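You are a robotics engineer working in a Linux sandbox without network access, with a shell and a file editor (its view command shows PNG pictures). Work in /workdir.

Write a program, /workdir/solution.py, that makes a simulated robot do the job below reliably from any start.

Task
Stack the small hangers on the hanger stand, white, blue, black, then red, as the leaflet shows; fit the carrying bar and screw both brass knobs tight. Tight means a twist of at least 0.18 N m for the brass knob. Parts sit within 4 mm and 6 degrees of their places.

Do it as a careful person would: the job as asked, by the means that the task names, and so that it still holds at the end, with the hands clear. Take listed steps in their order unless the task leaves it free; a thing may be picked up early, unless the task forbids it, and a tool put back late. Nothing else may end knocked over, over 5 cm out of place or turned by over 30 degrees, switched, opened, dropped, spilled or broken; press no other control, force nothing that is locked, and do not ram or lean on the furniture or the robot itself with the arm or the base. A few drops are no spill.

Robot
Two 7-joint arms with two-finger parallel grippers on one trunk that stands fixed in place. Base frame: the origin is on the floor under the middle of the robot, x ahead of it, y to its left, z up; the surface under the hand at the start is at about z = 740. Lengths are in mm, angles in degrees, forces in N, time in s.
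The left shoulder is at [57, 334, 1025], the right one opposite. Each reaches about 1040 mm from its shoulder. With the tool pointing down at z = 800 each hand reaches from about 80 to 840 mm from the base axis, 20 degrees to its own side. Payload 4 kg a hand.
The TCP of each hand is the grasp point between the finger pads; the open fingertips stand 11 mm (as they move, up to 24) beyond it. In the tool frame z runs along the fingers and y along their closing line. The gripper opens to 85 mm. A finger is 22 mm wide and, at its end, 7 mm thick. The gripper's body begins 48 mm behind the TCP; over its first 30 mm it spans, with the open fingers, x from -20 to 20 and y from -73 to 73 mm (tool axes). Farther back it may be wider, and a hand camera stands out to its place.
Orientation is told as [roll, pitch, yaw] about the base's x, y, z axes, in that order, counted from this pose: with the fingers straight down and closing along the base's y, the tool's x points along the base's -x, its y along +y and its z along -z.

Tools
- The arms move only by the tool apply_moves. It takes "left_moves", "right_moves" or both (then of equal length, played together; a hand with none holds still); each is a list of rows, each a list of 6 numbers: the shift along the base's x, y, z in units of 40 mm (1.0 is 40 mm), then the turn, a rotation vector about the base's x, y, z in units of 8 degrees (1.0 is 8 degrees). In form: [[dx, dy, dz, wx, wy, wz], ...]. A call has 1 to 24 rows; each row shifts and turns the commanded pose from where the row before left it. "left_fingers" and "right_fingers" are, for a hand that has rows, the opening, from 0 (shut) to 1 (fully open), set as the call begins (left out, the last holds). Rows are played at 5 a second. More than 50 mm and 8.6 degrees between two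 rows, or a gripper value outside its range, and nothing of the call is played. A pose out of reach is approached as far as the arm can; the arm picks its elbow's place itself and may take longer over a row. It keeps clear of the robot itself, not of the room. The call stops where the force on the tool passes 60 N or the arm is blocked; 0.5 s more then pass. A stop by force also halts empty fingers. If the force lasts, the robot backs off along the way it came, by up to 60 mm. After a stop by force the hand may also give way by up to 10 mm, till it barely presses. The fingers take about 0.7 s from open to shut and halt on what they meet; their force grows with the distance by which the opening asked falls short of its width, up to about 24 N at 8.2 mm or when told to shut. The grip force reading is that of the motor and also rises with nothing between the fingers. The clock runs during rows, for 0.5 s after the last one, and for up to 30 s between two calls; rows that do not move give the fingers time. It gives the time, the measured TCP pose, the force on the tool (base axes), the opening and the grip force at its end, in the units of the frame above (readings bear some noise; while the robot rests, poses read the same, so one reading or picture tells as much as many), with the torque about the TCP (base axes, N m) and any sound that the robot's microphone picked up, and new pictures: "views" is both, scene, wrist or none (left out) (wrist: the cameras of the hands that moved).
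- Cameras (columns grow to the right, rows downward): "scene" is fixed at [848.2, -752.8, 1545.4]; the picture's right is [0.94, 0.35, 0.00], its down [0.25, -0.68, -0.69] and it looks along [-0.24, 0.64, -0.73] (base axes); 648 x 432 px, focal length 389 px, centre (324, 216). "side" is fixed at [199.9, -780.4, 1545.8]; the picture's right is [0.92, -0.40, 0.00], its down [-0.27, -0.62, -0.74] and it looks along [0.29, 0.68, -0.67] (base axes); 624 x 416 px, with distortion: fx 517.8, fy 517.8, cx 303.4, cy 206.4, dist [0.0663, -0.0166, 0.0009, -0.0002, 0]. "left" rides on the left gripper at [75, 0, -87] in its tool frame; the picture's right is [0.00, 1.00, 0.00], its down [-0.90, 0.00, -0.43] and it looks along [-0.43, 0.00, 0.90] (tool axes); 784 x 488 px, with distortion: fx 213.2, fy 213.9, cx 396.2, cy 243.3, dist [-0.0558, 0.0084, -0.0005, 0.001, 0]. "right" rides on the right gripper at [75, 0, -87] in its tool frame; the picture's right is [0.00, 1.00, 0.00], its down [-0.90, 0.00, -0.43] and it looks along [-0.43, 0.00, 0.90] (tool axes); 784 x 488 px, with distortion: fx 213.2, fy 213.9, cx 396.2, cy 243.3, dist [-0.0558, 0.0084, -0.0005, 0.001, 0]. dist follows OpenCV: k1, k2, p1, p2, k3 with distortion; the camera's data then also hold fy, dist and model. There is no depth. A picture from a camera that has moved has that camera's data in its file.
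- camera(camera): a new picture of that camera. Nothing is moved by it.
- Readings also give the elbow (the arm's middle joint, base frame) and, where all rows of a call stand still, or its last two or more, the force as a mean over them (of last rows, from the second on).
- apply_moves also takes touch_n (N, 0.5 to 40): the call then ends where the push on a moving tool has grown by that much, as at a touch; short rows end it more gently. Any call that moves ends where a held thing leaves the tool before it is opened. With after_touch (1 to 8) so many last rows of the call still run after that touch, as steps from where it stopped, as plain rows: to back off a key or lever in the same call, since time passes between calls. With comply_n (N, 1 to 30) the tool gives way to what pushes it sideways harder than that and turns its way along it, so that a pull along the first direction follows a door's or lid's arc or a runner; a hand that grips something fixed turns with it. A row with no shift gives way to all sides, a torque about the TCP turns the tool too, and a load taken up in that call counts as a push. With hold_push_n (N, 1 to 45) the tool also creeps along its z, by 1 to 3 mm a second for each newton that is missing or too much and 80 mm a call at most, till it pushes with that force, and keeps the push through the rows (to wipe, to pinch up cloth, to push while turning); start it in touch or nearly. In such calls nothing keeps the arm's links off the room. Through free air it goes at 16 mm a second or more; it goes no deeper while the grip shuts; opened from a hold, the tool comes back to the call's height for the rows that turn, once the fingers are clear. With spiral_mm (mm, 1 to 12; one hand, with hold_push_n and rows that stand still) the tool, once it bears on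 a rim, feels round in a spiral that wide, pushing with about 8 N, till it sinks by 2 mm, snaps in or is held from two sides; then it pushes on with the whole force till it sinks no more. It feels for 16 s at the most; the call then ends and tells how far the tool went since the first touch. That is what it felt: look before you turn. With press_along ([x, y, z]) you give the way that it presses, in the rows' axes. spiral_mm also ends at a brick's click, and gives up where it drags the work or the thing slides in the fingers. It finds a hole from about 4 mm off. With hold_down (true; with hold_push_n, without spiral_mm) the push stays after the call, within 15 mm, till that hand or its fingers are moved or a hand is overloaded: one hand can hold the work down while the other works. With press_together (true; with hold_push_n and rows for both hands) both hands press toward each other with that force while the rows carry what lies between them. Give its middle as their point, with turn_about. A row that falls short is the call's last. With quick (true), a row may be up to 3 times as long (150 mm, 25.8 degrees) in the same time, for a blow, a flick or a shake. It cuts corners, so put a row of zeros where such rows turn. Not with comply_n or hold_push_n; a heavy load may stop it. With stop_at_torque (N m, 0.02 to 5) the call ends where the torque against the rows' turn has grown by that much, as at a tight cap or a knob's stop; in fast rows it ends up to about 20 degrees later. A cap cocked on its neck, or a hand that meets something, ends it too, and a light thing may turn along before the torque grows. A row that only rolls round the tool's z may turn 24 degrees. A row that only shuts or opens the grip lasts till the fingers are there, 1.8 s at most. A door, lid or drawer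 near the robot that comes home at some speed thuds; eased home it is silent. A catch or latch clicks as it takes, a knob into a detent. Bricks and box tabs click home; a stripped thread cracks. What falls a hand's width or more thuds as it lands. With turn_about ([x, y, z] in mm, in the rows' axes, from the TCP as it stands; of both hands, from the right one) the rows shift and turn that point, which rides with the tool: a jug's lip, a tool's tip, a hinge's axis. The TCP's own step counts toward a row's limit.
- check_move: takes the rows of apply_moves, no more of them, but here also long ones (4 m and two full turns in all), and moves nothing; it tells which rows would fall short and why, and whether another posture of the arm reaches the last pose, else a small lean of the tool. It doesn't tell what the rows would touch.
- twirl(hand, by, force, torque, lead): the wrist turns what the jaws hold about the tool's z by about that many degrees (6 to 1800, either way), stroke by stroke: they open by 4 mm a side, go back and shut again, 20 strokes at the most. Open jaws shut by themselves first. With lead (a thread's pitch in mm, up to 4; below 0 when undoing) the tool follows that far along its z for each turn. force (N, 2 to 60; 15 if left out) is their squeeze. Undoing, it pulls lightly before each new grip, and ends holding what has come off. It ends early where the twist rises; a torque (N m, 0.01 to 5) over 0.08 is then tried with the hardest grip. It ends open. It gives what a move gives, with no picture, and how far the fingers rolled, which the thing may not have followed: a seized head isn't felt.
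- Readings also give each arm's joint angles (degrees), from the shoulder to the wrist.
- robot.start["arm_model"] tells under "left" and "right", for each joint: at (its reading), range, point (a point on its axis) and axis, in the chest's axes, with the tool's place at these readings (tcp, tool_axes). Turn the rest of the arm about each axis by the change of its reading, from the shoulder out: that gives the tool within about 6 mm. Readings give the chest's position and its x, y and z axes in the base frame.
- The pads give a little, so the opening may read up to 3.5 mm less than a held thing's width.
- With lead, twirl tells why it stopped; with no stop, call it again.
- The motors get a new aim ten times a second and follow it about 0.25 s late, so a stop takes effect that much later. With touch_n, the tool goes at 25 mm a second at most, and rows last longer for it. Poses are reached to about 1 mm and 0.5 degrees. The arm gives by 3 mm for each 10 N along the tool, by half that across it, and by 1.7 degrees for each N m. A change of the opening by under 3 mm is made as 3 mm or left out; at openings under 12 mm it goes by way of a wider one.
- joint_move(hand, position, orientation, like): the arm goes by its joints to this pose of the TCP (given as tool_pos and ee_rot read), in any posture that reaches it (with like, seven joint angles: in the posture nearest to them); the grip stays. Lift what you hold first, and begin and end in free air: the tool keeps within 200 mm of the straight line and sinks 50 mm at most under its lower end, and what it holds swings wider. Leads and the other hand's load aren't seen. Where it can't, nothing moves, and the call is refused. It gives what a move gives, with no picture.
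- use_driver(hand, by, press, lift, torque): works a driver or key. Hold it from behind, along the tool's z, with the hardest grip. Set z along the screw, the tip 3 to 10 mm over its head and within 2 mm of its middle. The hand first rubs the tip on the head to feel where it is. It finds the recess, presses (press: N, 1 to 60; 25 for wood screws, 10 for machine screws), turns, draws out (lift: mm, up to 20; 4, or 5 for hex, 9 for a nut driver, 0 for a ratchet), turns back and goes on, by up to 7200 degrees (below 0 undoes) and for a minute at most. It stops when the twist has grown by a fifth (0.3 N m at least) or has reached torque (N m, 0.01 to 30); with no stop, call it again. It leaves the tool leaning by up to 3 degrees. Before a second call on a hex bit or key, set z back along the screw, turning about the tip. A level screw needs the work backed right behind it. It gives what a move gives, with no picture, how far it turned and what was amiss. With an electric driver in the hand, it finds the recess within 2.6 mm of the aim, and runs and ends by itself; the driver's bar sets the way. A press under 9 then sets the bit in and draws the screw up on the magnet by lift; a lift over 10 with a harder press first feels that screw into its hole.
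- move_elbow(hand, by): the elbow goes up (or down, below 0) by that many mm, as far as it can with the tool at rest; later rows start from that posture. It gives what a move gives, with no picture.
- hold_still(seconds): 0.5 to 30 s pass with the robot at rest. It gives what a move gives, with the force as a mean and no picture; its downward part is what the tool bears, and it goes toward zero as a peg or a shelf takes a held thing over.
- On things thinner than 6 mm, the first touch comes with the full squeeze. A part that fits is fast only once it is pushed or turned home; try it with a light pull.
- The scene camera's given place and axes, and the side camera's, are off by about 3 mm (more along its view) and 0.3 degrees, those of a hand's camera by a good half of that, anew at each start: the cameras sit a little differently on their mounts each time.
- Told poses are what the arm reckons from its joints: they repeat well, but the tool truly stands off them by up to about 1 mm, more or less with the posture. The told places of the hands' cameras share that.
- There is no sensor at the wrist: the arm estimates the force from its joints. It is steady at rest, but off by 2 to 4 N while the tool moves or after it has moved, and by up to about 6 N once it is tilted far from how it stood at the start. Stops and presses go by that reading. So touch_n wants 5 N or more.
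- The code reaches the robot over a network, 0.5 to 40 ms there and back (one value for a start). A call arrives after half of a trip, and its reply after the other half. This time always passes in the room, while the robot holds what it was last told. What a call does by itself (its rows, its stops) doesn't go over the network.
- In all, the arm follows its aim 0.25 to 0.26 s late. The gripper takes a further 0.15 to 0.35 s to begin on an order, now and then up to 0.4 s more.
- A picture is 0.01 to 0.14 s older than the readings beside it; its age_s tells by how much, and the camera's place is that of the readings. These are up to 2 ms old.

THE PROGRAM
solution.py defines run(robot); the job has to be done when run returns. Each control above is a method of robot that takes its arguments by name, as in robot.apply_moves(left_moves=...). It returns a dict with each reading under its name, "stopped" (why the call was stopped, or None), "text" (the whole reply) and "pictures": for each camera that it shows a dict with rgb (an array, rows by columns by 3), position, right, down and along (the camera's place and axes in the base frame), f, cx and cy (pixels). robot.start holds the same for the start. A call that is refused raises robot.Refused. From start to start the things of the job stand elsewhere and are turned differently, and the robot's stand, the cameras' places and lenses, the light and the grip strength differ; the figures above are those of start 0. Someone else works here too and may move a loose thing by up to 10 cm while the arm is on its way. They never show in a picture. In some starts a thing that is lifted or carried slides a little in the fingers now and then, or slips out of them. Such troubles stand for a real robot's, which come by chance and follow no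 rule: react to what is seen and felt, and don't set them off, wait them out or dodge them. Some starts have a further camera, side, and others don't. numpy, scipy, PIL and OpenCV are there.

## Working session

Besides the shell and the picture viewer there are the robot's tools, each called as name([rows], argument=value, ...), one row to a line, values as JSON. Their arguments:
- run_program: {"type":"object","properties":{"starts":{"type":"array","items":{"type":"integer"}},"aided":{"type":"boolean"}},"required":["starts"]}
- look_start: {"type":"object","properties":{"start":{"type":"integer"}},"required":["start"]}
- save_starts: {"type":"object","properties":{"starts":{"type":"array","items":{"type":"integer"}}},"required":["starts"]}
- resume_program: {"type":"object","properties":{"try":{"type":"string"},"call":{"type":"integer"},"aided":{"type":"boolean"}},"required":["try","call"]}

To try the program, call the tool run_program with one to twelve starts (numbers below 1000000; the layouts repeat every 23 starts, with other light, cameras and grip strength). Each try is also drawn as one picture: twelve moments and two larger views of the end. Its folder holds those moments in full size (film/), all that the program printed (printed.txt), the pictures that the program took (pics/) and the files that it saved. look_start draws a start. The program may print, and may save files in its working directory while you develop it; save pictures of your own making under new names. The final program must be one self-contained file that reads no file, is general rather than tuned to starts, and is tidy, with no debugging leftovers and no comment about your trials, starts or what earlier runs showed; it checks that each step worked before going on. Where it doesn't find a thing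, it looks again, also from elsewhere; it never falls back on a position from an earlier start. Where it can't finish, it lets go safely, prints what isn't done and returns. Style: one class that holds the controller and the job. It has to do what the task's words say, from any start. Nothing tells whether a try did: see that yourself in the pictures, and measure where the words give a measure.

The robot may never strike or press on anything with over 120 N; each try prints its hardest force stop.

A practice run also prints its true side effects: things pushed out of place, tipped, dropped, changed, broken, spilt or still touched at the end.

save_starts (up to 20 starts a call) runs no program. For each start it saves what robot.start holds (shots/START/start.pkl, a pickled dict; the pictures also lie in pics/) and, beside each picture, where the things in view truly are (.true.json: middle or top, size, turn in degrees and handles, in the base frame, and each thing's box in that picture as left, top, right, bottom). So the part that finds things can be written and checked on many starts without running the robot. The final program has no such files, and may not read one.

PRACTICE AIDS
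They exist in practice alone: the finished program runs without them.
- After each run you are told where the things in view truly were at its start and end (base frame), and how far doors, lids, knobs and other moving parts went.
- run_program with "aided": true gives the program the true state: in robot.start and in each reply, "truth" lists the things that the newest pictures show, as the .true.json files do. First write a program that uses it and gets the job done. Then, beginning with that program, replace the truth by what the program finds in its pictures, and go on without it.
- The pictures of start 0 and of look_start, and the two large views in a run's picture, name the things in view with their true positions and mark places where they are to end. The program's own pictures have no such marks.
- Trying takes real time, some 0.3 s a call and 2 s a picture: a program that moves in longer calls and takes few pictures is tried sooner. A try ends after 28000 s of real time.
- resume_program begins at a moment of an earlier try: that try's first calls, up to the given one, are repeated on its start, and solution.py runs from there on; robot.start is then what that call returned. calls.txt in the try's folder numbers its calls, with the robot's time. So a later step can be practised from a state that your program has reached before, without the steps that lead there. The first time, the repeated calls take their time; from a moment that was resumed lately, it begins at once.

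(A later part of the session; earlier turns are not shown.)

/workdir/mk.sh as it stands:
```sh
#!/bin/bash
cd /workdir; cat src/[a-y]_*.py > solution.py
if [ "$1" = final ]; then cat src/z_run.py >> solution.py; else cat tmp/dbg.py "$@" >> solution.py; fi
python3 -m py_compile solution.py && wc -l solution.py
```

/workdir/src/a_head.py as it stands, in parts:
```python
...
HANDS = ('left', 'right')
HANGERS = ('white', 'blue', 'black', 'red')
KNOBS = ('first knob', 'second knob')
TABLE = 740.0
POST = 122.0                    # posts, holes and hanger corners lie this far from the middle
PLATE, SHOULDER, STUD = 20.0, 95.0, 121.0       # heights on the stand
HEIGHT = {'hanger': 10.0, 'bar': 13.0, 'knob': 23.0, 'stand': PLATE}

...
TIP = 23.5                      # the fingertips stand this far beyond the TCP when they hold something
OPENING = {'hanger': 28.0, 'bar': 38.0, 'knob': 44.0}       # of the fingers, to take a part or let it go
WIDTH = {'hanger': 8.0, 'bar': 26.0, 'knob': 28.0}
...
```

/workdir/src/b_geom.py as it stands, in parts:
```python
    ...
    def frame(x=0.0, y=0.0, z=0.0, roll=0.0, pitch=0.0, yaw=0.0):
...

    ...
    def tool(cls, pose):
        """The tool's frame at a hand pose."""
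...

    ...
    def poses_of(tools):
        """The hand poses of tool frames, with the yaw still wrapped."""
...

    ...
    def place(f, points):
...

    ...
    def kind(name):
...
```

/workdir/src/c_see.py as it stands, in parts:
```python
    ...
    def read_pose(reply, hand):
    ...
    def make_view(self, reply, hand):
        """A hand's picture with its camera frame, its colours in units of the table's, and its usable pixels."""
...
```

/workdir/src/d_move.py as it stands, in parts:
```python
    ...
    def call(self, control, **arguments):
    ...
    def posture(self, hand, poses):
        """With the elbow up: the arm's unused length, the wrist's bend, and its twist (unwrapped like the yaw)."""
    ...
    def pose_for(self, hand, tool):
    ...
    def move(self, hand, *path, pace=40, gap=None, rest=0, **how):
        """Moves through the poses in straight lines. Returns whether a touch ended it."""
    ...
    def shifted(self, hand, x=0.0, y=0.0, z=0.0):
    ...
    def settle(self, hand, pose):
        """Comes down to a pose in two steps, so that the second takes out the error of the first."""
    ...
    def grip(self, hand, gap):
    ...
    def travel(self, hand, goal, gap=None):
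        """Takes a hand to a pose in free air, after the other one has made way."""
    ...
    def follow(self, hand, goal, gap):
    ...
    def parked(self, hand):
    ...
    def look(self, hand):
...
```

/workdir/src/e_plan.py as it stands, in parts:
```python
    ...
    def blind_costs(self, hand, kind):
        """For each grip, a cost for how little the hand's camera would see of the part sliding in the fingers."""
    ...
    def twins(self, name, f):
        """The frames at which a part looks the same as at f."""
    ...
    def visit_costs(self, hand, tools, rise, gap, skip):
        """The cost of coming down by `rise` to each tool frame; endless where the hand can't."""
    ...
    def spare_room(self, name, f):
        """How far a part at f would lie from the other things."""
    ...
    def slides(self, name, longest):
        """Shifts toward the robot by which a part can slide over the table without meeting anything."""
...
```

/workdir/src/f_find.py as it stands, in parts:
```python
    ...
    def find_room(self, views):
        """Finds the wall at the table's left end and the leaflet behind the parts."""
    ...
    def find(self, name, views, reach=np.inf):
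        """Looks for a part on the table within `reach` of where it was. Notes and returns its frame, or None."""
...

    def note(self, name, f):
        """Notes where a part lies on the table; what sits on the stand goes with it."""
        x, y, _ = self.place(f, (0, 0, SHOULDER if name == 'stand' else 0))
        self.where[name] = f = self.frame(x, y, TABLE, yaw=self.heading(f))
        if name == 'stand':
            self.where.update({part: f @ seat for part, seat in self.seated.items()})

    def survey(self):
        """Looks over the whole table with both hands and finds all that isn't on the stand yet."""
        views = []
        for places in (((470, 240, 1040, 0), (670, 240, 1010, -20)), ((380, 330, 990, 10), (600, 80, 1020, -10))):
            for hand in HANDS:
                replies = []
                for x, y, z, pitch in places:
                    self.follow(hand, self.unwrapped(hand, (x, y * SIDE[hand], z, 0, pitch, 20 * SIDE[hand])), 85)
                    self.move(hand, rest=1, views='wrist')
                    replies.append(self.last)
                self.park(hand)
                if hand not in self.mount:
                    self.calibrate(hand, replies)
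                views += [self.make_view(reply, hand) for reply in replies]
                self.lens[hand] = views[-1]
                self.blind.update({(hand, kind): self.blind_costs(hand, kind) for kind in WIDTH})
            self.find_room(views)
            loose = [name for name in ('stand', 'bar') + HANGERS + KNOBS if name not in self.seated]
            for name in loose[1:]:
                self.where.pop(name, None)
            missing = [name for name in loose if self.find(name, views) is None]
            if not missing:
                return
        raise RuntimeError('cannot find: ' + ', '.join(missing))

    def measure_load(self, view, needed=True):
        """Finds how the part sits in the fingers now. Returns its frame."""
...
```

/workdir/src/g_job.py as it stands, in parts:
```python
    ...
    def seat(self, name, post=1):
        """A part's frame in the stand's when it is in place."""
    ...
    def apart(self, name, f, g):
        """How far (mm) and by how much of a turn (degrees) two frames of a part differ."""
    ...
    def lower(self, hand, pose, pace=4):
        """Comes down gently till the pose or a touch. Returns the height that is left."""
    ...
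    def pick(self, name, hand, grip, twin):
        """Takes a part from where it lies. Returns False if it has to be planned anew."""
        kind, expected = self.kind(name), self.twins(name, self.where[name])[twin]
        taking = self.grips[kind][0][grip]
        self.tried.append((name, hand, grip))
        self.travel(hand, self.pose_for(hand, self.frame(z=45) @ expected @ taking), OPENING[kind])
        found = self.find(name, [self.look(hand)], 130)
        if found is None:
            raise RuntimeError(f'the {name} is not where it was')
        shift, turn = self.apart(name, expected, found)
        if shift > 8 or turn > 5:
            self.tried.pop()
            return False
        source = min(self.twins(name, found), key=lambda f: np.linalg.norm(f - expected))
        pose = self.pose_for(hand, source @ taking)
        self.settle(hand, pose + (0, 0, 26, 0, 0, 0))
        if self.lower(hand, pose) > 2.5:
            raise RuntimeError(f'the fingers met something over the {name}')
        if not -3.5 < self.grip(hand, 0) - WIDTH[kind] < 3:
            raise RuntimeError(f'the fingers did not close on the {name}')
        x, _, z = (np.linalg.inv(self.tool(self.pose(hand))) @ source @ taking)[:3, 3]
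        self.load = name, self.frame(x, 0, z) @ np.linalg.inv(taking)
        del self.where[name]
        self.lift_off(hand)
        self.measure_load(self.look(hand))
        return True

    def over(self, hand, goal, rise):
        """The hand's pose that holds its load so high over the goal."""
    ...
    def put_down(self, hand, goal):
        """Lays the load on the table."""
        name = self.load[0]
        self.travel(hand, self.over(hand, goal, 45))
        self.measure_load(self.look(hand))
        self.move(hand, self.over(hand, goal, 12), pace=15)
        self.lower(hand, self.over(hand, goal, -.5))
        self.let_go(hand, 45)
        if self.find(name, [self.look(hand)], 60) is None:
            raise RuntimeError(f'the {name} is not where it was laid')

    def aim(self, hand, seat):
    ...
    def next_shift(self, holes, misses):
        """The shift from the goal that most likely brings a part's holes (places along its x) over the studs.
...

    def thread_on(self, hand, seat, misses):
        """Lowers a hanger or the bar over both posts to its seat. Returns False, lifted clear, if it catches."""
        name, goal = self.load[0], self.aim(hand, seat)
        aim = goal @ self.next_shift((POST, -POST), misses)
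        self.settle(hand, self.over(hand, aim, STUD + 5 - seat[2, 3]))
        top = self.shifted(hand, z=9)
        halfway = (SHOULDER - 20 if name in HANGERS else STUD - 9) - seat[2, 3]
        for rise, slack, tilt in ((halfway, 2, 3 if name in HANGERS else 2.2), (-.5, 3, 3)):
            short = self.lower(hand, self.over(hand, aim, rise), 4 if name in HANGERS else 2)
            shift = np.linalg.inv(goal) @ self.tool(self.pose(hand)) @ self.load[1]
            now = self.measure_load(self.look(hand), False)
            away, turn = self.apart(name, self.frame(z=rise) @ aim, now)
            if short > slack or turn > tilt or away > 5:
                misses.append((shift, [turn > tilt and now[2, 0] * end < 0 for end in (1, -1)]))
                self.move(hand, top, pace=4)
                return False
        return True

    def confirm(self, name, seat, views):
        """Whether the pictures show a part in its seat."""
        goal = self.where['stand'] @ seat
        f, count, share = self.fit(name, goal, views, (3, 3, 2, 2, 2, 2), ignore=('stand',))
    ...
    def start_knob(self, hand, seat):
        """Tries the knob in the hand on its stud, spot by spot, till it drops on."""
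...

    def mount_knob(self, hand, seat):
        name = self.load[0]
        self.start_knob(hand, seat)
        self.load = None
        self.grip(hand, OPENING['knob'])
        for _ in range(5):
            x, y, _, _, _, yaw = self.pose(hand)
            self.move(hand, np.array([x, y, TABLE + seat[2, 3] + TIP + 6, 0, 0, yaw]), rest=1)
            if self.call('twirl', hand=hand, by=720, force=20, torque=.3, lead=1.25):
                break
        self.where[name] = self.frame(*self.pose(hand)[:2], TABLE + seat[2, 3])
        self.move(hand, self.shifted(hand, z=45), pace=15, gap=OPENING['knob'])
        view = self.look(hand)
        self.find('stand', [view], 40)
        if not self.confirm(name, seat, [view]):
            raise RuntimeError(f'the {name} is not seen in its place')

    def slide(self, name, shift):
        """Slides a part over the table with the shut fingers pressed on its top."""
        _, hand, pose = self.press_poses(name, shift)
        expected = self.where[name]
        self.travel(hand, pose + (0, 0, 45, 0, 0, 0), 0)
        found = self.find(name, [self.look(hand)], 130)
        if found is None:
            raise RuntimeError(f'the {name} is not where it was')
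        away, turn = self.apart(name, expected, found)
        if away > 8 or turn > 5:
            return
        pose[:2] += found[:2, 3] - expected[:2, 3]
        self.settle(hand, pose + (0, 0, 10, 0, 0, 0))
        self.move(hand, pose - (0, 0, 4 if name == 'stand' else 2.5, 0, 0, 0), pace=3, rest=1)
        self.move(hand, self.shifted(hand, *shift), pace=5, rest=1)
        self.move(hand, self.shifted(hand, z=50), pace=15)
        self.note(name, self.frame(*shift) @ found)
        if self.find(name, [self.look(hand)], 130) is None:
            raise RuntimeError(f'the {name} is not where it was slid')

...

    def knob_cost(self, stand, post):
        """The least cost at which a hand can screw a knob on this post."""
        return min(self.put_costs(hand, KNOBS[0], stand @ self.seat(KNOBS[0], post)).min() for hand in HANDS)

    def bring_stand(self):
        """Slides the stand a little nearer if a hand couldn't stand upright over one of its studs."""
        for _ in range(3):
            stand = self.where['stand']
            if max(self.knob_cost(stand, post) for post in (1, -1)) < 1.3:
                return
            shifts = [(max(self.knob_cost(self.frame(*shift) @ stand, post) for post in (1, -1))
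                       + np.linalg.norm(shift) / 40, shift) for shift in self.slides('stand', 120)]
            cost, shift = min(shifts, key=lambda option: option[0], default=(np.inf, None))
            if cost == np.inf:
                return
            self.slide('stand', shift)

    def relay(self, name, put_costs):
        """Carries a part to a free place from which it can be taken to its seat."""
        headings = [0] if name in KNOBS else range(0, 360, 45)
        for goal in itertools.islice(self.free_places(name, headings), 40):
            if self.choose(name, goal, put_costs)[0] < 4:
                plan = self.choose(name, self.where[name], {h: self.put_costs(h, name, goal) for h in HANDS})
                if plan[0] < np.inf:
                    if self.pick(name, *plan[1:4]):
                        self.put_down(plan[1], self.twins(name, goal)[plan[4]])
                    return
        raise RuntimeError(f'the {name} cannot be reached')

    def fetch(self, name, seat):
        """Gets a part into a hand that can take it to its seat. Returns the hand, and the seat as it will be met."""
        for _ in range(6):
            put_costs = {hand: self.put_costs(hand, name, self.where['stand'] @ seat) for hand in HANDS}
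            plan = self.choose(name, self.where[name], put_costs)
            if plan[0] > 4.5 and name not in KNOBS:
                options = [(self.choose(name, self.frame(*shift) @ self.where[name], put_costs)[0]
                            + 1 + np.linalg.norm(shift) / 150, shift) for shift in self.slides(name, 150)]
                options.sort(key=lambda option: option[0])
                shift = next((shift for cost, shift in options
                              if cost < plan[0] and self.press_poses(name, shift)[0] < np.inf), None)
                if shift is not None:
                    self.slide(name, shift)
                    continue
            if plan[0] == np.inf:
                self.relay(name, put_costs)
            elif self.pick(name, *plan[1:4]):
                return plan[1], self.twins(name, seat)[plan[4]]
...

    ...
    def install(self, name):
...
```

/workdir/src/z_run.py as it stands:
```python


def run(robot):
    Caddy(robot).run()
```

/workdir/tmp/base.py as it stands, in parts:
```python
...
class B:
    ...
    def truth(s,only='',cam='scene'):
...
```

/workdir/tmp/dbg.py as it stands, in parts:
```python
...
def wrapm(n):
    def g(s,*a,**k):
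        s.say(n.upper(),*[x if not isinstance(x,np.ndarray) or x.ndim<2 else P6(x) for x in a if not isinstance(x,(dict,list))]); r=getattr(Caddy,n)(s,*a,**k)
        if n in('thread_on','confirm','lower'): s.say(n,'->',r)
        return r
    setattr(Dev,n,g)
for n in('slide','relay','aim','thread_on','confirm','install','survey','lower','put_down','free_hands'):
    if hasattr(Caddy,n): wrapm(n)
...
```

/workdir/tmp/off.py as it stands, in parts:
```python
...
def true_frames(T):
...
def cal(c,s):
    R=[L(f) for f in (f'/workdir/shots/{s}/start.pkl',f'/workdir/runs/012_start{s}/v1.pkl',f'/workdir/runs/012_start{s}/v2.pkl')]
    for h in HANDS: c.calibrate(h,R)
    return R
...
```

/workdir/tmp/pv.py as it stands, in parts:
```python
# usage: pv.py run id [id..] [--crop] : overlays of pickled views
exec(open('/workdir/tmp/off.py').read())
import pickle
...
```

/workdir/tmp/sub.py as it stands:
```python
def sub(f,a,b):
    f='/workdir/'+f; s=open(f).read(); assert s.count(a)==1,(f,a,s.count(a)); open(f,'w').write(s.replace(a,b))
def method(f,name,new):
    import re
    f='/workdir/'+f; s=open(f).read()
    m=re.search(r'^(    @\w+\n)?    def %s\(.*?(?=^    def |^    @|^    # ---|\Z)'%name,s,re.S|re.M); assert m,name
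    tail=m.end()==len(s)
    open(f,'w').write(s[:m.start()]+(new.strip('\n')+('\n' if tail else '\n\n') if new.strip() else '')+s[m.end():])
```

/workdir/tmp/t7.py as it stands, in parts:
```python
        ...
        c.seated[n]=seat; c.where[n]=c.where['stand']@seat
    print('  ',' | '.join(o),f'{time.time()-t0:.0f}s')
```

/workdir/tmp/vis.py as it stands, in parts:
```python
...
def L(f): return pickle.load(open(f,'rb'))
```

```bash
cd /workdir; cp -r src src_bak1; cat > tmp/e1.py <<'E'
exec(open('/workdir/tmp/sub.py').read())
method('src/g_job.py','thread_on','''
    def thread_on(self, hand, seat, misses):
        """Lowers a hanger or the bar over both posts to its seat. Returns False, lifted clear, if it catches."""
        name, goal = self.load[0], self.aim(hand, seat)
        depth, pace, tilt = (SHOULDER - 20, 4, 3) if name in HANGERS else (STUD - 9, 2, 2.2)
        aim = goal @ self.next_shift((POST, -POST), misses)
        self.settle(hand, self.over(hand, aim, STUD + 6 - seat[2, 3]))
        top = self.shifted(hand, z=9)
        short = self.lower(hand, self.over(hand, aim, depth - seat[2, 3]), pace)
        shift = np.linalg.inv(goal) @ self.tool(self.pose(hand)) @ self.load[1]
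        now = self.measure_load(self.look(hand), False)
        away, turn = self.apart(name, self.frame(z=depth - seat[2, 3]) @ aim, now)
        if short > 2 or turn > tilt or away > 5:
            misses.append((shift, [turn > tilt and now[2, 0] * end < 0 for end in (1, -1)]))
            self.move(hand, top, pace=4)
            return False
        bottom = self.shifted(hand, z=goal[2, 3] - now[2, 3] - .5)
        if self.lower(hand, bottom, pace) > 4:
            self.lower(hand, bottom, pace)
        return True
''')
method('src/g_job.py','mount_knob','''
    def tighten(self, hand, seat):
        """Turns a knob that sits on its stud till the twist has risen twice near the thread's end."""
        rolled = stops = 0
        for _ in range(10):
            x, y, _, _, _, yaw = self.pose(hand)
            self.move(hand, np.array([x, y, TABLE + seat[2, 3] + TIP + 6, 0, 0, yaw]), rest=1)
            stopped = self.call('twirl', hand=hand, by=180 if stops else 720, force=30, torque=TWIST, lead=PITCH)
            rolled += abs(self.last.get('fingers rolled', 0))
            stops += bool(stopped) and 'torque' in stopped and rolled > THREAD
            if stops == 2 or rolled > 2 * THREAD:
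                break
        return stops > 0

    def mount_knob(self, hand, seat):
        name = self.load[0]
        self.start_knob(hand, seat)
        self.load = None
        self.grip(hand, OPENING['knob'])
        self.tighten(hand, seat)
        self.where[name] = self.frame(*self.pose(hand)[:2], TABLE + seat[2, 3])
        self.move(hand, self.shifted(hand, z=45), pace=15, gap=OPENING['knob'])
        view = self.look(hand)
        self.find('stand', [view], 40)
        if not self.confirm(name, seat, [view]):
            raise RuntimeError(f'the {name} is not seen in its place')
''')
sub('src/a_head.py',"HEIGHT = {","""PITCH, THREAD = 1.25, 1900      # of the studs, and the least turn by which a knob can reach the bar
TWIST = 0.3                     # N m, asked of the wrist so that the knob is sure to get its 0.18
HEIGHT = {""")
sub('src/a_head.py',"OPENING = {'hanger': 28.0, 'bar': 38.0, 'knob': 44.0}       # of the fingers, to take a part or let it go",
 "OPENING = {'hanger': 28.0, 'bar': 38.0, 'knob': 44.0, 'stand': 36.0}    # of the fingers, to take a part or let it go")
method('src/e_plan.py','press_poses','''
    def draw_plan(self, name, spots, shift):
        """The cost, the hand and its pose that best draw a part along, at one of these spots of it."""
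        f, held = self.where[name], name == 'stand'
        ways = list(itertools.product(spots, (0, -15, -30, -40), range(0, 360, 15)))
        tools = np.array([self.tool((*self.place(f, spot), 0, pitch, yaw)) @ self.frame(-10 * (pitch < 0), 0, -24)
                          for spot, pitch, yaw in ways])
        own = np.array([(pitch / 40) ** 2 + np.abs(spot[0]) / 100 - f[:3, :3] @ spot @ shift / 2e4 for spot, pitch, _ in ways])
        gap, lowest, rise = (OPENING['stand'], 0, 65) if held else (0, 12, 30)
        best = (np.inf,)
        for hand in HANDS:
            costs = own + sum(self.visit_costs(hand, self.frame(*shift * part + (0, 0, lowest)) @ tools, rise, gap,
                                               (name, *self.seated) if held and part else ()) for part in (0, .5, 1)) / 3
            if costs.min() < best[0]:
                best = (costs.min(), hand, self.pose_for(hand, tools[costs.argmin()]))
        return best
''')
method('src/g_job.py','slide','''
    def slide(self, name, hand, pose, shift):
        """Draws a part over the table: the stand held by a post, another with the shut fingers pressed on its top."""
        expected, held = self.where[name], name == 'stand'
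        gap, rise = (OPENING['stand'], 70) if held else (0, 45)
        self.travel(hand, pose + (0, 0, rise, 0, 0, 0), gap)
        found = self.locate(name, hand, 130)
        away, turn = self.apart(name, expected, found)
        if away > 8 or turn > 4:
            return
        pose = pose + np.r_[found[:2, 3] - expected[:2, 3], 0, 0, 0, 0]
        if held:
            self.lower(hand, pose)
            self.grip(hand, 0)
        else:
            self.settle(hand, pose + (0, 0, 10, 0, 0, 0))
            self.move(hand, pose - (0, 0, 2.5, 0, 0, 0), pace=3, rest=1)
        self.move(hand, self.shifted(hand, *shift), pace=5, rest=1)
        self.grip(hand, gap)
        self.move(hand, self.shifted(hand, z=rise + 5), pace=15)
        self.note(name, self.frame(*shift) @ found)
        self.locate(name, hand, 130)
''')
method('src/g_job.py','knob_cost','''
    def shortfall(self, stand, margin):
        """By how much the arms are too short to stand upright over the two studs."""
        poses = np.c_[self.place(stand, [(x, 0, STUD + 42) for x in (POST, -POST)]), np.zeros((2, 3))]
        return np.maximum(margin - np.max([self.posture(hand, poses)[0] for hand in HANDS], 0), 0).sum()
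''')
method('src/g_job.py','bring_stand','''
    def bring_stand(self):
        """Draws the stand a little nearer by a post if the knobs could not be turned where it is."""
        for _ in range(4):
            stand = self.where['stand']
            if 'bar' in self.seated or self.shortfall(stand, 11) == 0:
                return
            options, least = [], min(6, self.spare_room('stand', stand) - 1)
            for x, angle, length in itertools.product((POST, -POST), np.radians(range(0, 360, 20)), (15, 25, 35, 45)):
                shift = length * np.array([np.cos(angle), np.sin(angle), 0])
                lead, trail = self.place(stand, [(x, 0, 0), (-x, 0, 0)])
                along = (lead + shift - trail) * np.sign(x)
                after = self.frame(*lead + shift, yaw=np.degrees(np.arctan2(along[1], along[0]))) @ self.frame(-x)
                if shift @ (lead - trail) > -.3 * length * POST and self.spare_room('stand', after) > least:
                    options.append((self.shortfall(after, 18) + length / 5, (x, 0, SHOULDER - 27), shift))
            for cost, spot, shift in sorted(options, key=lambda option: option[0])[:20]:
                plan = self.draw_plan('stand', [spot], shift)
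                if plan[0] < np.inf and cost < self.shortfall(stand, 18):
                    self.slide('stand', *plan[1:], shift)
                    break

    def ease(self, name, put_costs, cost):
        """Slides a hanger or the bar to where it is taken at less than this cost. Returns whether there is such a place."""
        spots = [(0, -13, 10), (0, 64, 10)] if name in HANGERS else [(x, 0, 13) for x in (0, 45, -45, 90, -90)]
        options = [(self.choose(name, self.frame(*shift) @ self.where[name], put_costs)[0] + 1 + np.linalg.norm(shift) / 150,
                    shift) for shift in self.slides(name, 150)]
        for after, shift in sorted(options, key=lambda option: option[0]):
            plan = self.draw_plan(name, spots, shift) if after < cost else (np.inf,)
            if plan[0] < np.inf:
                self.slide(name, *plan[1:], shift)
                return True
        return False
''')
method('src/g_job.py','fetch','''
    def fetch(self, name, seat):
        """Gets a part into a hand that can take it to its seat. Returns the hand, and the seat as it will be met."""
        for _ in range(7):
            put_costs = {hand: self.put_costs(hand, name, self.where['stand'] @ seat) for hand in HANDS}
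            plan = self.choose(name, self.where[name], put_costs)
            if plan[0] > 4.5 and name not in KNOBS and self.ease(name, put_costs, plan[0]):
                continue
            if plan[0] == np.inf:
                self.relay(name, put_costs)
            elif self.pick(name, *plan[1:4]):
                return plan[1], self.twins(name, seat)[plan[4]]
        raise RuntimeError(f'the {name} could not be taken')
''')
sub('src/f_find.py','''    def note(self, name, f):''','''    def locate(self, name, hand, reach):
        """Finds a part anew from where the hand is."""
        found = self.find(name, [self.look(hand)], reach)
        if found is None:
            raise RuntimeError(f'the {name} is not where it was')
        return found

    def note(self, name, f):''')
sub('src/g_job.py','''        found = self.find(name, [self.look(hand)], 130)
        if found is None:
            raise RuntimeError(f'the {name} is not where it was')
        shift, turn''','''        found = self.locate(name, hand, 130)
        shift, turn''')
sub('src/g_job.py','''        if self.find(name, [self.look(hand)], 60) is None:
            raise RuntimeError(f'the {name} is not where it was laid')
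''','''        self.locate(name, hand, 60)
''')
method('src/d_move.py','park','''
    def unfold(self, hand):
        """With the hand high up: turns the shoulder back if it is wound round, which would make the elbow swing out."""
        joints, pose = self.last[hand + '_joint angles'], self.read_pose(self.last, hand)
        if abs(joints[0]) > 65 and abs(joints[2]) > 65:
            like = [0, 0, 0, joints[3], 0, joints[5], np.clip(self.posture(hand, self.pose(hand)[None])[2][0], -170, 170)]
            self.call('joint_move', hand=hand, position=list(pose[:3]), orientation=list(pose[3:]), like=like)

    def park(self, hand):
        self.follow(hand, self.parked(hand), 30)
        self.call('move_elbow', hand=hand, by=150)
        self.unfold(hand)
''')
sub('src/f_find.py','''                replies = []
''','''                replies = []
                self.unfold(hand)
''')
E
python3 tmp/e1.py; cat > tmp/plan.py <<'E'
# planning-only simulation on true layouts
exec(open('/workdir/tmp/off.py').read())
import pickle,os
class R: pass
class Sim(Caddy):
    def slide(s,name,hand,pose,shift):
        s.o.append(f'SLIDE {name} {hand[0]} {pose.round()} by {shift[:2].round()}'); s.note(name,s.frame(*shift)@s.where[name])
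    def pick(s,name,hand,grip,twin):
        g=s.poses_of(s.grips[s.kind(name)][0][grip]@s.frame(z=TIP))[0]
        s.o.append(f'{name[:3]} {s.lc:.1f} {hand[0]} {g[0]:.0f},{g[1]:.0f} r{g[3]:.0f} p{g[4]:.0f} y{g[5]:.0f}'); s.load=(name,None); del s.where[name]; return True
    def choose(s,*a):
        r=super().choose(*a); s.lc=r[0]; return r
    def put_down(s,hand,goal): s.o.append(f'PUT {goal[:2,3]}'); s.note(s.load[0],goal); s.load=None
    def mount_flat(s,hand,seat): s.where[s.load[0]]=s.where['stand']@seat; s.load=None
    mount_knob=mount_flat
for s in map(int,sys.argv[1:]):
    r=R(); r.start=L(f'shots/{s}/start.pkl'); c=Sim(r); t0=time.time(); c.o=[]
    fn=f'tmp/room{s}.pkl'
    if not os.path.exists(fn):
        Rs=cal(c,s); V=[c.make_view(x,h) for x in Rs[1:] for h in HANDS]; c.find_room(V)
        pickle.dump((c.mount,{k:v for k,v in V[0].items() if k in('f','fy','cx','cy','dist','free')},c.wall,c.where),open(fn,'wb'))
    c.mount,lens,c.wall,c.where=pickle.load(open(fn,'rb'))
    for h in HANDS:
        c.lens[h]=lens; c.blind.update({(h,k):c.blind_costs(h,k) for k in WIDTH})
    c.where.update(true_frames(truth(s)))
    try:
        for n in HANGERS+('bar',)+KNOBS: c.install(n)
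    except RuntimeError as e: c.o.append('FAIL '+str(e))
    print(s,'w%.0f'%c.wall,' | '.join(c.o),f'{time.time()-t0:.0f}s',flush=True)
E
(python3 tmp/plan.py 10 15 7 12 17 21 0 1 2 3 4 > tmp/o1.txt &  python3 tmp/plan.py 5 6 8 9 11 13 14 16 18 19 20 22 > tmp/o2.txt; wait); cat tmp/o1.txt tmp/o2.txt | sed -E 's/ +/ /g; s/ r-?0 / /g; s/ p-?0 / /g; s/ 0,-13//g'
```

```text
10 w535 whi 1.6 r p10 y0 | blu 0.4 l p10 y180 | bla 0.1 r y180 | red 0.0 r y0 | SLIDE bar r [ 802. -144. 779. 0. -30. -300.] by [-52. -74.] | bar 1.0 r -50,0 p-20 y0 | fir 0.0 l 0,0 y0 | PUT [460. -40.] | fir 0.0 r 0,0 y0 | sec 0.0 l 0,0 y0 2s
15 w580 SLIDE stand l [ 458. -3. 832. 0. 0. -180.] by [-25. 0.] | whi 1.8 r 45,49 p-10 y-24 | blu 0.0 l y180 | bla 0.2 l y180 | red 0.0 r y180 | bar 1.9 l -50,0 r5 p-28 y-0 | fir 0.9 l 0,0 y0 | sec 0.0 r 0,0 y0 1s
7 w628 sec 0.8 l 0,0 p25 y0 | PUT [460. 0.] | whi 2.4 r 50,-13 p-10 y0 | blu 0.0 l y180 | bla 0.5 l -25,-13 p-10 y180 | red 0.1 r p10 y0 | SLIDE bar l [862. 74. 779. -0. -30. -45.] by [-86. 123.] | bar 1.0 l 0,0 r-5 p20 y0 | fir 0.0 l 0,0 y0 | sec 0.0 r 0,0 y0 2s
12 w631 SLIDE stand r [719. -95. 834. 0. -15. -45.] by [-15. 0.] | fir 0.0 l 0,0 y0 | PUT [460. 0.] | whi 1.8 l 45,49 p10 y156 | blu 0.8 l 45,49 y-24 | bla 1.0 l 45,49 p-10 y156 | red 1.0 r -45,49 p10 y-156 | SLIDE bar r [ 811. -22. 779. 0. -30. -300.] by [ -0. -150.] | bar 2.5 r -25,0 r-10 p-20 y0 | fir 0.3 l 0,0 y0 | sec 0.6 r 0,0 y0 2s
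17 w583 whi 1.1 r p10 y0 | blu 0.3 l p10 y180 | bla 1.1 r y0 | red 0.3 r y180 | SLIDE bar l [851. 38. 778. 0. -40. -60.] by [-86. 123.] | bar 0.9 l 0,0 r-5 p20 y0 | fir 0.0 l 0,0 y0 | sec 0.0 l 0,0 y0 | PUT [460. 0.] | sec 0.0 r 0,0 y0 2s
21 w580 whi 0.9 r y0 | blu 0.1 l p10 y180 | bla 1.1 l y180 | red 0.0 r y0 | SLIDE bar r [ 794. -91. 779. 0. -30. -300.] by [-34. -49.] | bar 1.4 r -50,0 p-28 y0 | fir 0.0 l 0,0 y0 | sec 0.0 r 0,0 y0 2s
0 w634 whi 2.2 r p10 y0 | blu 0.0 l y0 | bla 0.9 l 45,49 p-10 y-24 | red 0.1 r p10 y0 | bar 2.3 r 25,0 r5 p28 y0 | fir 0.2 l 0,0 p-15 y0 | PUT [420. 0.] | fir 0.0 l 0,0 y0 | sec 0.0 l 0,0 y0 1s
1 w634 whi 0.8 l y0 | blu 0.0 l y0 | bla 0.6 r 50,-13 y0 | red 0.0 r y0 | bar 1.3 l 0,0 r-5 p20 y0 | fir 0.0 l 0,0 y0 | sec 0.9 r 0,0 y0 1s
2 w631 whi 0.9 l y0 | blu 0.0 l y180 | bla 0.3 l p-10 y0 | red 0.0 r y0 | bar 0.9 l -25,0 r5 p-10 y-0 | fir 0.0 r 0,0 y0 | sec 0.2 l 0,0 y0 1s
3 w730 fir 0.2 l 0,0 y0 | PUT [460. 0.] | whi 1.4 l p10 y180 | blu 0.0 l y0 | bla 0.6 l p-10 y180 | red 0.1 r p10 y0 | bar 2.3 l 0,0 r10 p-20 y-0 | fir 0.0 l 0,0 y0 | sec 0.4 l 0,0 y0 1s
4 w631 whi 0.9 r y0 | blu 0.0 l y180 | bla 0.4 l p-10 y0 | red 0.0 r y0 | bar 3.1 r -50,0 r-10 p-28 y0 | fir 0.0 l 0,0 y0 | sec 0.0 r 0,0 y0 1s
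5 w532 whi 1.2 r 25,-13 p-10 y0 | SLIDE blue l [ 759. 359. 774. 0. 0. -255.] by [-90. 0.] | blu 0.0 l y180 | bla 0.5 l p-10 y0 | red 0.0 r y0 | bar 1.6 r -50,0 r5 p20 y-0 | fir 0.0 l 0,0 y0 | sec 0.1 r 0,0 y0 2s
6 w679 whi 1.4 r p20 y0 | blu 0.0 l y180 | bla 0.1 l y180 | red 0.5 r p20 y0 | bar 4.4 l -50,0 r-10 p28 y-0 | fir 0.0 l 0,0 y0 | sec 0.5 l 0,0 y0 1s
8 w679 whi 0.8 r y180 | blu 0.1 l y180 | bla 1.0 l -45,49 y-156 | red 0.0 r y180 | bar 3.3 l 0,0 r10 p-20 y-0 | fir 1.3 l 0,0 y0 | sec 0.4 r 0,0 y0 1s
9 w679 whi 0.8 r y0 | blu 0.0 l y180 | bla 0.0 l y180 | red 0.0 r y0 | bar 0.7 l -25,0 p-20 y0 | fir 0.0 l 0,0 y0 | sec 0.2 r 0,0 p-15 y0 | PUT [460. 0.] | sec 0.0 l 0,0 y0 1s
11 w631 whi 1.0 r y0 | blu 0.0 l y180 | bla 0.4 l y180 | red 0.0 r y0 | bar 2.4 r -50,0 r-5 p-28 y0 | fir 0.0 l 0,0 y0 | sec 0.0 r 0,0 y0 1s
13 w679 whi 1.1 l p10 y0 | blu 0.0 l y180 | bla 0.1 l y180 | red 0.1 r p10 y0 | bar 2.7 r -50,0 r-5 p-28 y0 | fir 0.0 r 0,0 y0 | sec 1.3 l 0,0 y0 1s
14 w682 whi 1.6 r -25,-13 p-10 y180 | blu 0.0 l y0 | bla 0.2 l y180 | red 0.0 r y0 | bar 0.9 l 0,0 r5 p-20 y0 | fir 0.7 l 0,0 y0 | sec 0.0 r 0,0 y0 1s
16 w535 whi 1.2 r p10 y0 | blu 0.0 l y180 | bla 1.0 l -25,-13 p-10 y180 | red 0.0 r y0 | bar 1.0 r -50,0 r-5 p-10 y0 | fir 0.0 r 0,0 y0 | sec 0.0 r 0,0 y0 1s
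18 w532 whi 1.3 r 25,-13 p-10 y0 | blu 0.3 l y0 | bla 0.2 l p10 y180 | red 0.0 r y0 | bar 1.9 r -25,0 r-5 p-20 y-0 | fir 0.3 r 0,0 p15 y0 | PUT [460. 0.] | fir 0.0 l 0,0 y0 | sec 0.0 r 0,0 y0 1s
19 w580 whi 1.9 r 25,-13 p-20 y0 | blu 0.0 l y0 | bla 0.3 l p-10 y0 | red 0.0 r y0 | bar 0.6 l 0,0 p-20 y0 | fir 0.0 l 0,0 y0 | sec 0.1 r 0,0 y0 1s
20 w628 whi 0.9 l y0 | blu 0.0 l y180 | bla 0.7 l p-10 y180 | red 0.0 r y0 | bar 1.4 l -25,0 r-5 p20 y0 | fir 0.0 r 0,0 y0 | sec 0.1 l 0,0 y0 1s
22 w628 whi 1.7 l -45,49 y24 | blu 0.0 l y0 | bla 1.1 l -45,49 p-10 y-156 | red 0.0 r y0 | bar 1.6 r -50,0 r-5 p-20 y-0 | fir 0.7 l 0,0 y0 | sec 0.4 l 0,0 y0 1s
```

```bash
cd /workdir; sed -i "s/for n in('slide','relay'/for n in('tighten','slide','relay'/; s/if n in('thread_on','confirm','lower')/if n in('thread_on','confirm','lower','tighten')/" tmp/dbg.py; ./mk.sh
```

```text
1271 solution.py
```

run_program(starts=[8,10,15,12,17,21], aided=true)

```text
start 8: the program ran to its end; ended at 749 s after 218 calls; force stops 0; side effects: none; picture: runs/024_start8/film.png
truly, at the start (base frame, mm): hanger stand middle [580.0, 111.0, 800.0], turned 4.0 degrees; small hanger middle [538.0, -168.0, 745.0], turned 80.0 degrees; small hanger middle [764.0, 448.0, 745.0], turned -92.0 degrees; small hanger middle [503.0, 439.0, 745.0], turned -102.0 degrees; small hanger middle [750.0, -237.0, 745.0], turned -82.0 degrees; carrying bar middle [816.0, 78.0, 746.0], turned -97.0 degrees; brass knob middle [449.0, 246.0, 751.0], turned 171.0 degrees; brass knob middle [698.0, -43.0, 751.0], turned 74.0 degrees
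truly, at the end (base frame, mm): hanger stand middle [580.0, 110.0, 800.0], turned 4.0 degrees; small hanger middle [577.0, 144.0, 765.0], turned 4.0 degrees; small hanger middle [577.0, 143.0, 775.0], turned 4.0 degrees; small hanger middle [577.0, 143.0, 785.0], turned 5.0 degrees; small hanger middle [577.0, 143.0, 795.0], turned 4.0 degrees; carrying bar middle [583.0, 82.0, 841.0], turned 5.0 degrees; brass knob middle [704.0, 92.0, 859.0], turned 137.0 degrees; brass knob middle [461.0, 73.0, 859.0], turned 116.0 degrees; drying rod middle [544.0, -608.0, 763.0], turned -90.0 degrees; drying rod middle [578.0, -608.0, 763.0], turned -90.0 degrees
seated 7 wall 685.0 elbow gap 163 cpu 37

start 10: the program ran to its end; ended at 749 s after 231 calls; force stops 0; side effects: none; picture: runs/024_start10/film.png
truly, at the start (base frame, mm): hanger stand middle [687.0, -65.0, 800.0], turned -90.0 degrees; small hanger middle [507.0, -323.0, 745.0], turned -84.0 degrees; small hanger middle [759.0, 262.0, 745.0], turned -90.0 degrees; small hanger middle [505.0, 231.0, 745.0], turned 5.0 degrees; small hanger middle [724.0, -390.0, 745.0], turned -98.0 degrees; carrying bar middle [810.0, -51.0, 746.0], turned -94.0 degrees; brass knob middle [379.0, -172.0, 751.0], turned 9.0 degrees; brass knob middle [463.0, 35.0, 751.0], turned -35.0 degrees
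truly, at the end (base frame, mm): hanger stand middle [687.0, -65.0, 800.0], turned -90.0 degrees; small hanger middle [720.0, -64.0, 765.0], turned -90.0 degrees; small hanger middle [720.0, -65.0, 775.0], turned -90.0 degrees; small hanger middle [721.0, -65.0, 785.0], turned -89.0 degrees; small hanger middle [721.0, -64.0, 795.0], turned -90.0 degrees; carrying bar middle [660.0, -66.0, 841.0], turned -90.0 degrees; brass knob middle [660.0, -187.0, 859.0], turned -180.0 degrees; brass knob middle [658.0, 57.0, 859.0], turned -28.0 degrees
seated 7 wall 535.0 elbow gap 175 cpu 42

start 15: the program ran to its end; ended at 423 s after 357 calls; force stops 0; side effects: caddy knob1 is still touched; picture: runs/024_start15/film.png
truly, at the start (base frame, mm): hanger stand middle [577.0, 36.0, 800.0], turned 5.0 degrees; small hanger middle [530.0, -371.0, 745.0], turned 173.0 degrees; small hanger middle [794.0, 342.0, 745.0], turned -87.0 degrees; small hanger middle [530.0, 321.0, 745.0], turned -11.0 degrees; small hanger middle [794.0, -354.0, 745.0], turned -100.0 degrees; carrying bar middle [842.0, 16.0, 746.0], turned -69.0 degrees; brass knob middle [461.0, -101.0, 751.0], turned -112.0 degrees; brass knob middle [625.0, -176.0, 751.0], turned 85.0 degrees
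truly, at the end (base frame, mm): hanger stand middle [550.0, 35.0, 800.0], turned -1.0 degrees; small hanger middle [550.0, 68.0, 765.0], turned -1.0 degrees; small hanger middle [549.0, 69.0, 775.0], turned -1.0 degrees; small hanger middle [549.0, 69.0, 785.0], turned -1.0 degrees; small hanger middle [549.0, 69.0, 795.0], turned -1.0 degrees; carrying bar middle [551.0, 8.0, 841.0], turned 0.0 degrees; brass knob middle [461.0, -101.0, 751.0], turned -112.0 degrees; brass knob middle [580.0, -120.0, 795.0], turned 85.0 degrees
!116 the left arm stopped: stopped in row 7 (left hand): the held thing left the tool; the commanded pose is now th
!175 there is no clear way for the right hand
!209 there is no clear way for the left hand
EXC SystemError('stop')
seated 5 wall 589.0 elbow gap 162 cpu 45

start 12: the program ran to its end; ended at 188 s after 115 calls; force stops 0; side effects: caddy hanger black is still touched; picture: runs/024_start12/film.png
truly, at the start (base frame, mm): hanger stand middle [693.0, 30.0, 800.0], turned 88.0 degrees; small hanger middle [482.0, -228.0, 745.0], turned -6.0 degrees; small hanger middle [747.0, 355.0, 745.0], turned -90.0 degrees; small hanger middle [433.0, 393.0, 745.0], turned 89.0 degrees; small hanger middle [774.0, -304.0, 745.0], turned -73.0 degrees; carrying bar middle [813.0, 26.0, 746.0], turned -91.0 degrees; brass knob middle [563.0, 70.0, 751.0], turned 82.0 degrees; brass knob middle [556.0, -23.0, 751.0], turned 72.0 degrees
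truly, at the end (base frame, mm): hanger stand middle [688.0, 29.0, 800.0], turned 84.0 degrees; small hanger middle [657.0, 34.0, 765.0], turned 84.0 degrees; small hanger middle [656.0, 34.0, 775.0], turned 83.0 degrees; small hanger middle [399.0, 260.0, 790.0], turned 45.0 degrees; small hanger middle [774.0, -304.0, 745.0], turned -73.0 degrees; carrying bar middle [813.0, 26.0, 746.0], turned -91.0 degrees; brass knob middle [461.0, 0.0, 751.0], turned 68.0 degrees; brass knob middle [556.0, -23.0, 751.0], turned 72.0 degrees; drying rod middle [544.0, -658.0, 763.0], turned -90.0 degrees
!89 the black is not seen in the hand
!92 the black is not seen in the hand
!95 the black is not seen in the hand
EXC SystemError('stop')
seated 2 wall 631.0 elbow gap 84 cpu 26

start 17: the program ran to its end; ended at 284 s after 173 calls; force stops 0; side effects: none; picture: runs/024_start17/film.png
truly, at the start (base frame, mm): hanger stand middle [690.0, -4.0, 800.0], turned -94.0 degrees; small hanger middle [579.0, -319.0, 745.0], turned -88.0 degrees; small hanger middle [778.0, 313.0, 745.0], turned -98.0 degrees; small hanger middle [426.0, 332.0, 745.0], turned 7.0 degrees; small hanger middle [801.0, -365.0, 745.0], turned -72.0 degrees; carrying bar middle [857.0, -14.0, 746.0], turned -87.0 degrees; brass knob middle [569.0, 21.0, 751.0], turned -39.0 degrees; brass knob middle [368.0, -162.0, 751.0], turned 38.0 degrees
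truly, at the end (base frame, mm): hanger stand middle [690.0, -4.0, 800.0], turned -94.0 degrees; small hanger middle [723.0, -5.0, 765.0], turned -94.0 degrees; small hanger middle [724.0, -6.0, 775.0], turned -94.0 degrees; small hanger middle [724.0, -6.0, 785.0], turned -94.0 degrees; small hanger middle [801.0, -365.0, 745.0], turned -72.0 degrees; carrying bar middle [857.0, -14.0, 746.0], turned -87.0 degrees; brass knob middle [569.0, 21.0, 751.0], turned -39.0 degrees; brass knob middle [368.0, -162.0, 751.0], turned 38.0 degrees
!79 the black is not seen in its place
!111 cannot find: black
!132 the left arm stopped: stopped in row 18 (left hand): the arm was blocked (upper arm on something outside); the
EXC SystemError('stop')
seated 2 wall 592.0 elbow gap 74 cpu 36

start 21: the program ran to its end; ended at 739 s after 223 calls; force stops 0; side effects: none; picture: runs/024_start21/film.png
truly, at the start (base frame, mm): hanger stand middle [688.0, -23.0, 800.0], turned -93.0 degrees; small hanger middle [500.0, -350.0, 745.0], turned 137.0 degrees; small hanger middle [794.0, 310.0, 745.0], turned -90.0 degrees; small hanger middle [533.0, 305.0, 745.0], turned -43.0 degrees; small hanger middle [768.0, -336.0, 745.0], turned -85.0 degrees; carrying bar middle [813.0, 0.0, 746.0], turned -101.0 degrees; brass knob middle [577.0, 84.0, 751.0], turned -113.0 degrees; brass knob middle [561.0, -54.0, 751.0], turned -175.0 degrees
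truly, at the end (base frame, mm): hanger stand middle [688.0, -23.0, 800.0], turned -93.0 degrees; small hanger middle [722.0, -24.0, 765.0], turned -93.0 degrees; small hanger middle [722.0, -25.0, 775.0], turned -93.0 degrees; small hanger middle [722.0, -25.0, 785.0], turned -93.0 degrees; small hanger middle [722.0, -25.0, 795.0], turned -93.0 degrees; carrying bar middle [661.0, -23.0, 841.0], turned -93.0 degrees; brass knob middle [666.0, 100.0, 859.0], turned -174.0 degrees; brass knob middle [654.0, -144.0, 859.0], turned -25.0 degrees
seated 7 wall 580.0 elbow gap 140 cpu 41
```

```bash
cd /workdir; grep -n "TROUBLE\|PICK\|SLIDE\|RELAY\|MISS\|tighten" runs/024_start15/log.txt runs/024_start12/log.txt runs/024_start17/log.txt | sed -E 's/ +/ /g; s/runs.024_//; s/.log.txt//' | cut -c1-230
```

```text
start15:32:[12 t22] SLIDE stand left [ 457.7 -3.9 832. 0. 0. -255. ] [-32.9 12. 0. ]
start15:49:[20 t44] PICK white right [ 41.3 50.3 27.1 0. -10. -24. ]
start15:98:[43 t94] PICK blue left [ 0. -13. 25.5 0. 0. 180. ]
start15:146:[65 t135] PICK black left [ 0. -13. 25.5 0. 0. 180. ]
start15:192:[85 t171] PICK red right [ 0. -13. 25.5 0. 0. 180. ]
start15:240:[107 t216] PICK bar left [-61. -2. 30.1 5. -28. -0. ]
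start15:255:[116 t235] TROUBLE the left arm stopped: stopped in row 7 (left hand): the held thing left the tool; the commanded pose is now the measured one ['install', 'fetch', 'pick', 'pick', 'lift_off', 'move']
start15:289:[136 t279] PICK bar left [36. 2. 30.1 -5. 28. -0. ]
start15:339:[157 t321] MISS [ 0. -0.8 25.9 -0.2 0.2 0.1] [np.False_, np.False_] next [0. 1. 0. 0. 0. 0.]
start15:358:[165 t334] PICK first knob right [ 0. 0. 27. 0. 0. 0.]
start15:375:[175 t352] TROUBLE there is no clear way for the right hand ['install', 'mount_knob', 'start_knob', 'start_knob', 'find_stud', 'find_stud', 'travel', 'follow', 'route']
start15:420:[201 t404] PICK first knob left [ 0. 0. 27. 0. 0. 0.]
start15:435:[209 t422] TROUBLE there is no clear way for the left hand ['install', 'mount_knob', 'start_knob', 'start_knob', 'find_stud', 'find_stud', 'travel', 'follow', 'route']
start12:32:[12 t22] SLIDE stand right [720.5 -96.5 833.8 0. -15. -45. ] [-15. 0. 0.]
start12:51:[22 t46] RELAY second knob
start12:52:[22 t46] PICK second knob left [ 0. 0. 27. 0. 0. 0.]
start12:83:[39 t76] PICK white left [ 41.3 50.3 27.1 0. 10. 156. ]
start12:129:[59 t114] PICK blue left [ 45. 48.6 25.5 0. 0. -24. ]
start12:176:[80 t159] PICK black left [ 48.7 47. 27.1 0. -10. 156. ]
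start12:192:[89 t175] TROUBLE the black is not seen in the hand ['install', 'fetch', 'pick', 'pick', 'measure_load']
start12:199:[92 t182] TROUBLE the black is not seen in the hand ['free_hands', 'lay_aside', 'put_down', 'measure_load']
start12:206:[95 t188] TROUBLE the black is not seen in the hand ['free_hands', 'lay_aside', 'put_down', 'measure_load']
start17:32:[12 t22] PICK white right [ 4.1 -13. 27.1 0. 10. 0. ]
start17:80:[34 t68] PICK blue left [ -4.1 -13. 27.1 0. 10. 180. ]
start17:128:[56 t114] PICK black right [ 0. -13. 25.5 0. 0. 0. ]
start17:176:[79 t160] TROUBLE the black is not seen in its place ['install', 'mount_flat']
start17:239:[111 t234] TROUBLE cannot find: black ['survey']
start17:277:[132 t284] TROUBLE the left arm stopped: stopped in row 18 (left hand): the arm was blocked (upper arm on something outside); the commanded pose is now the measured one ['survey', 'follow', 'move']
```

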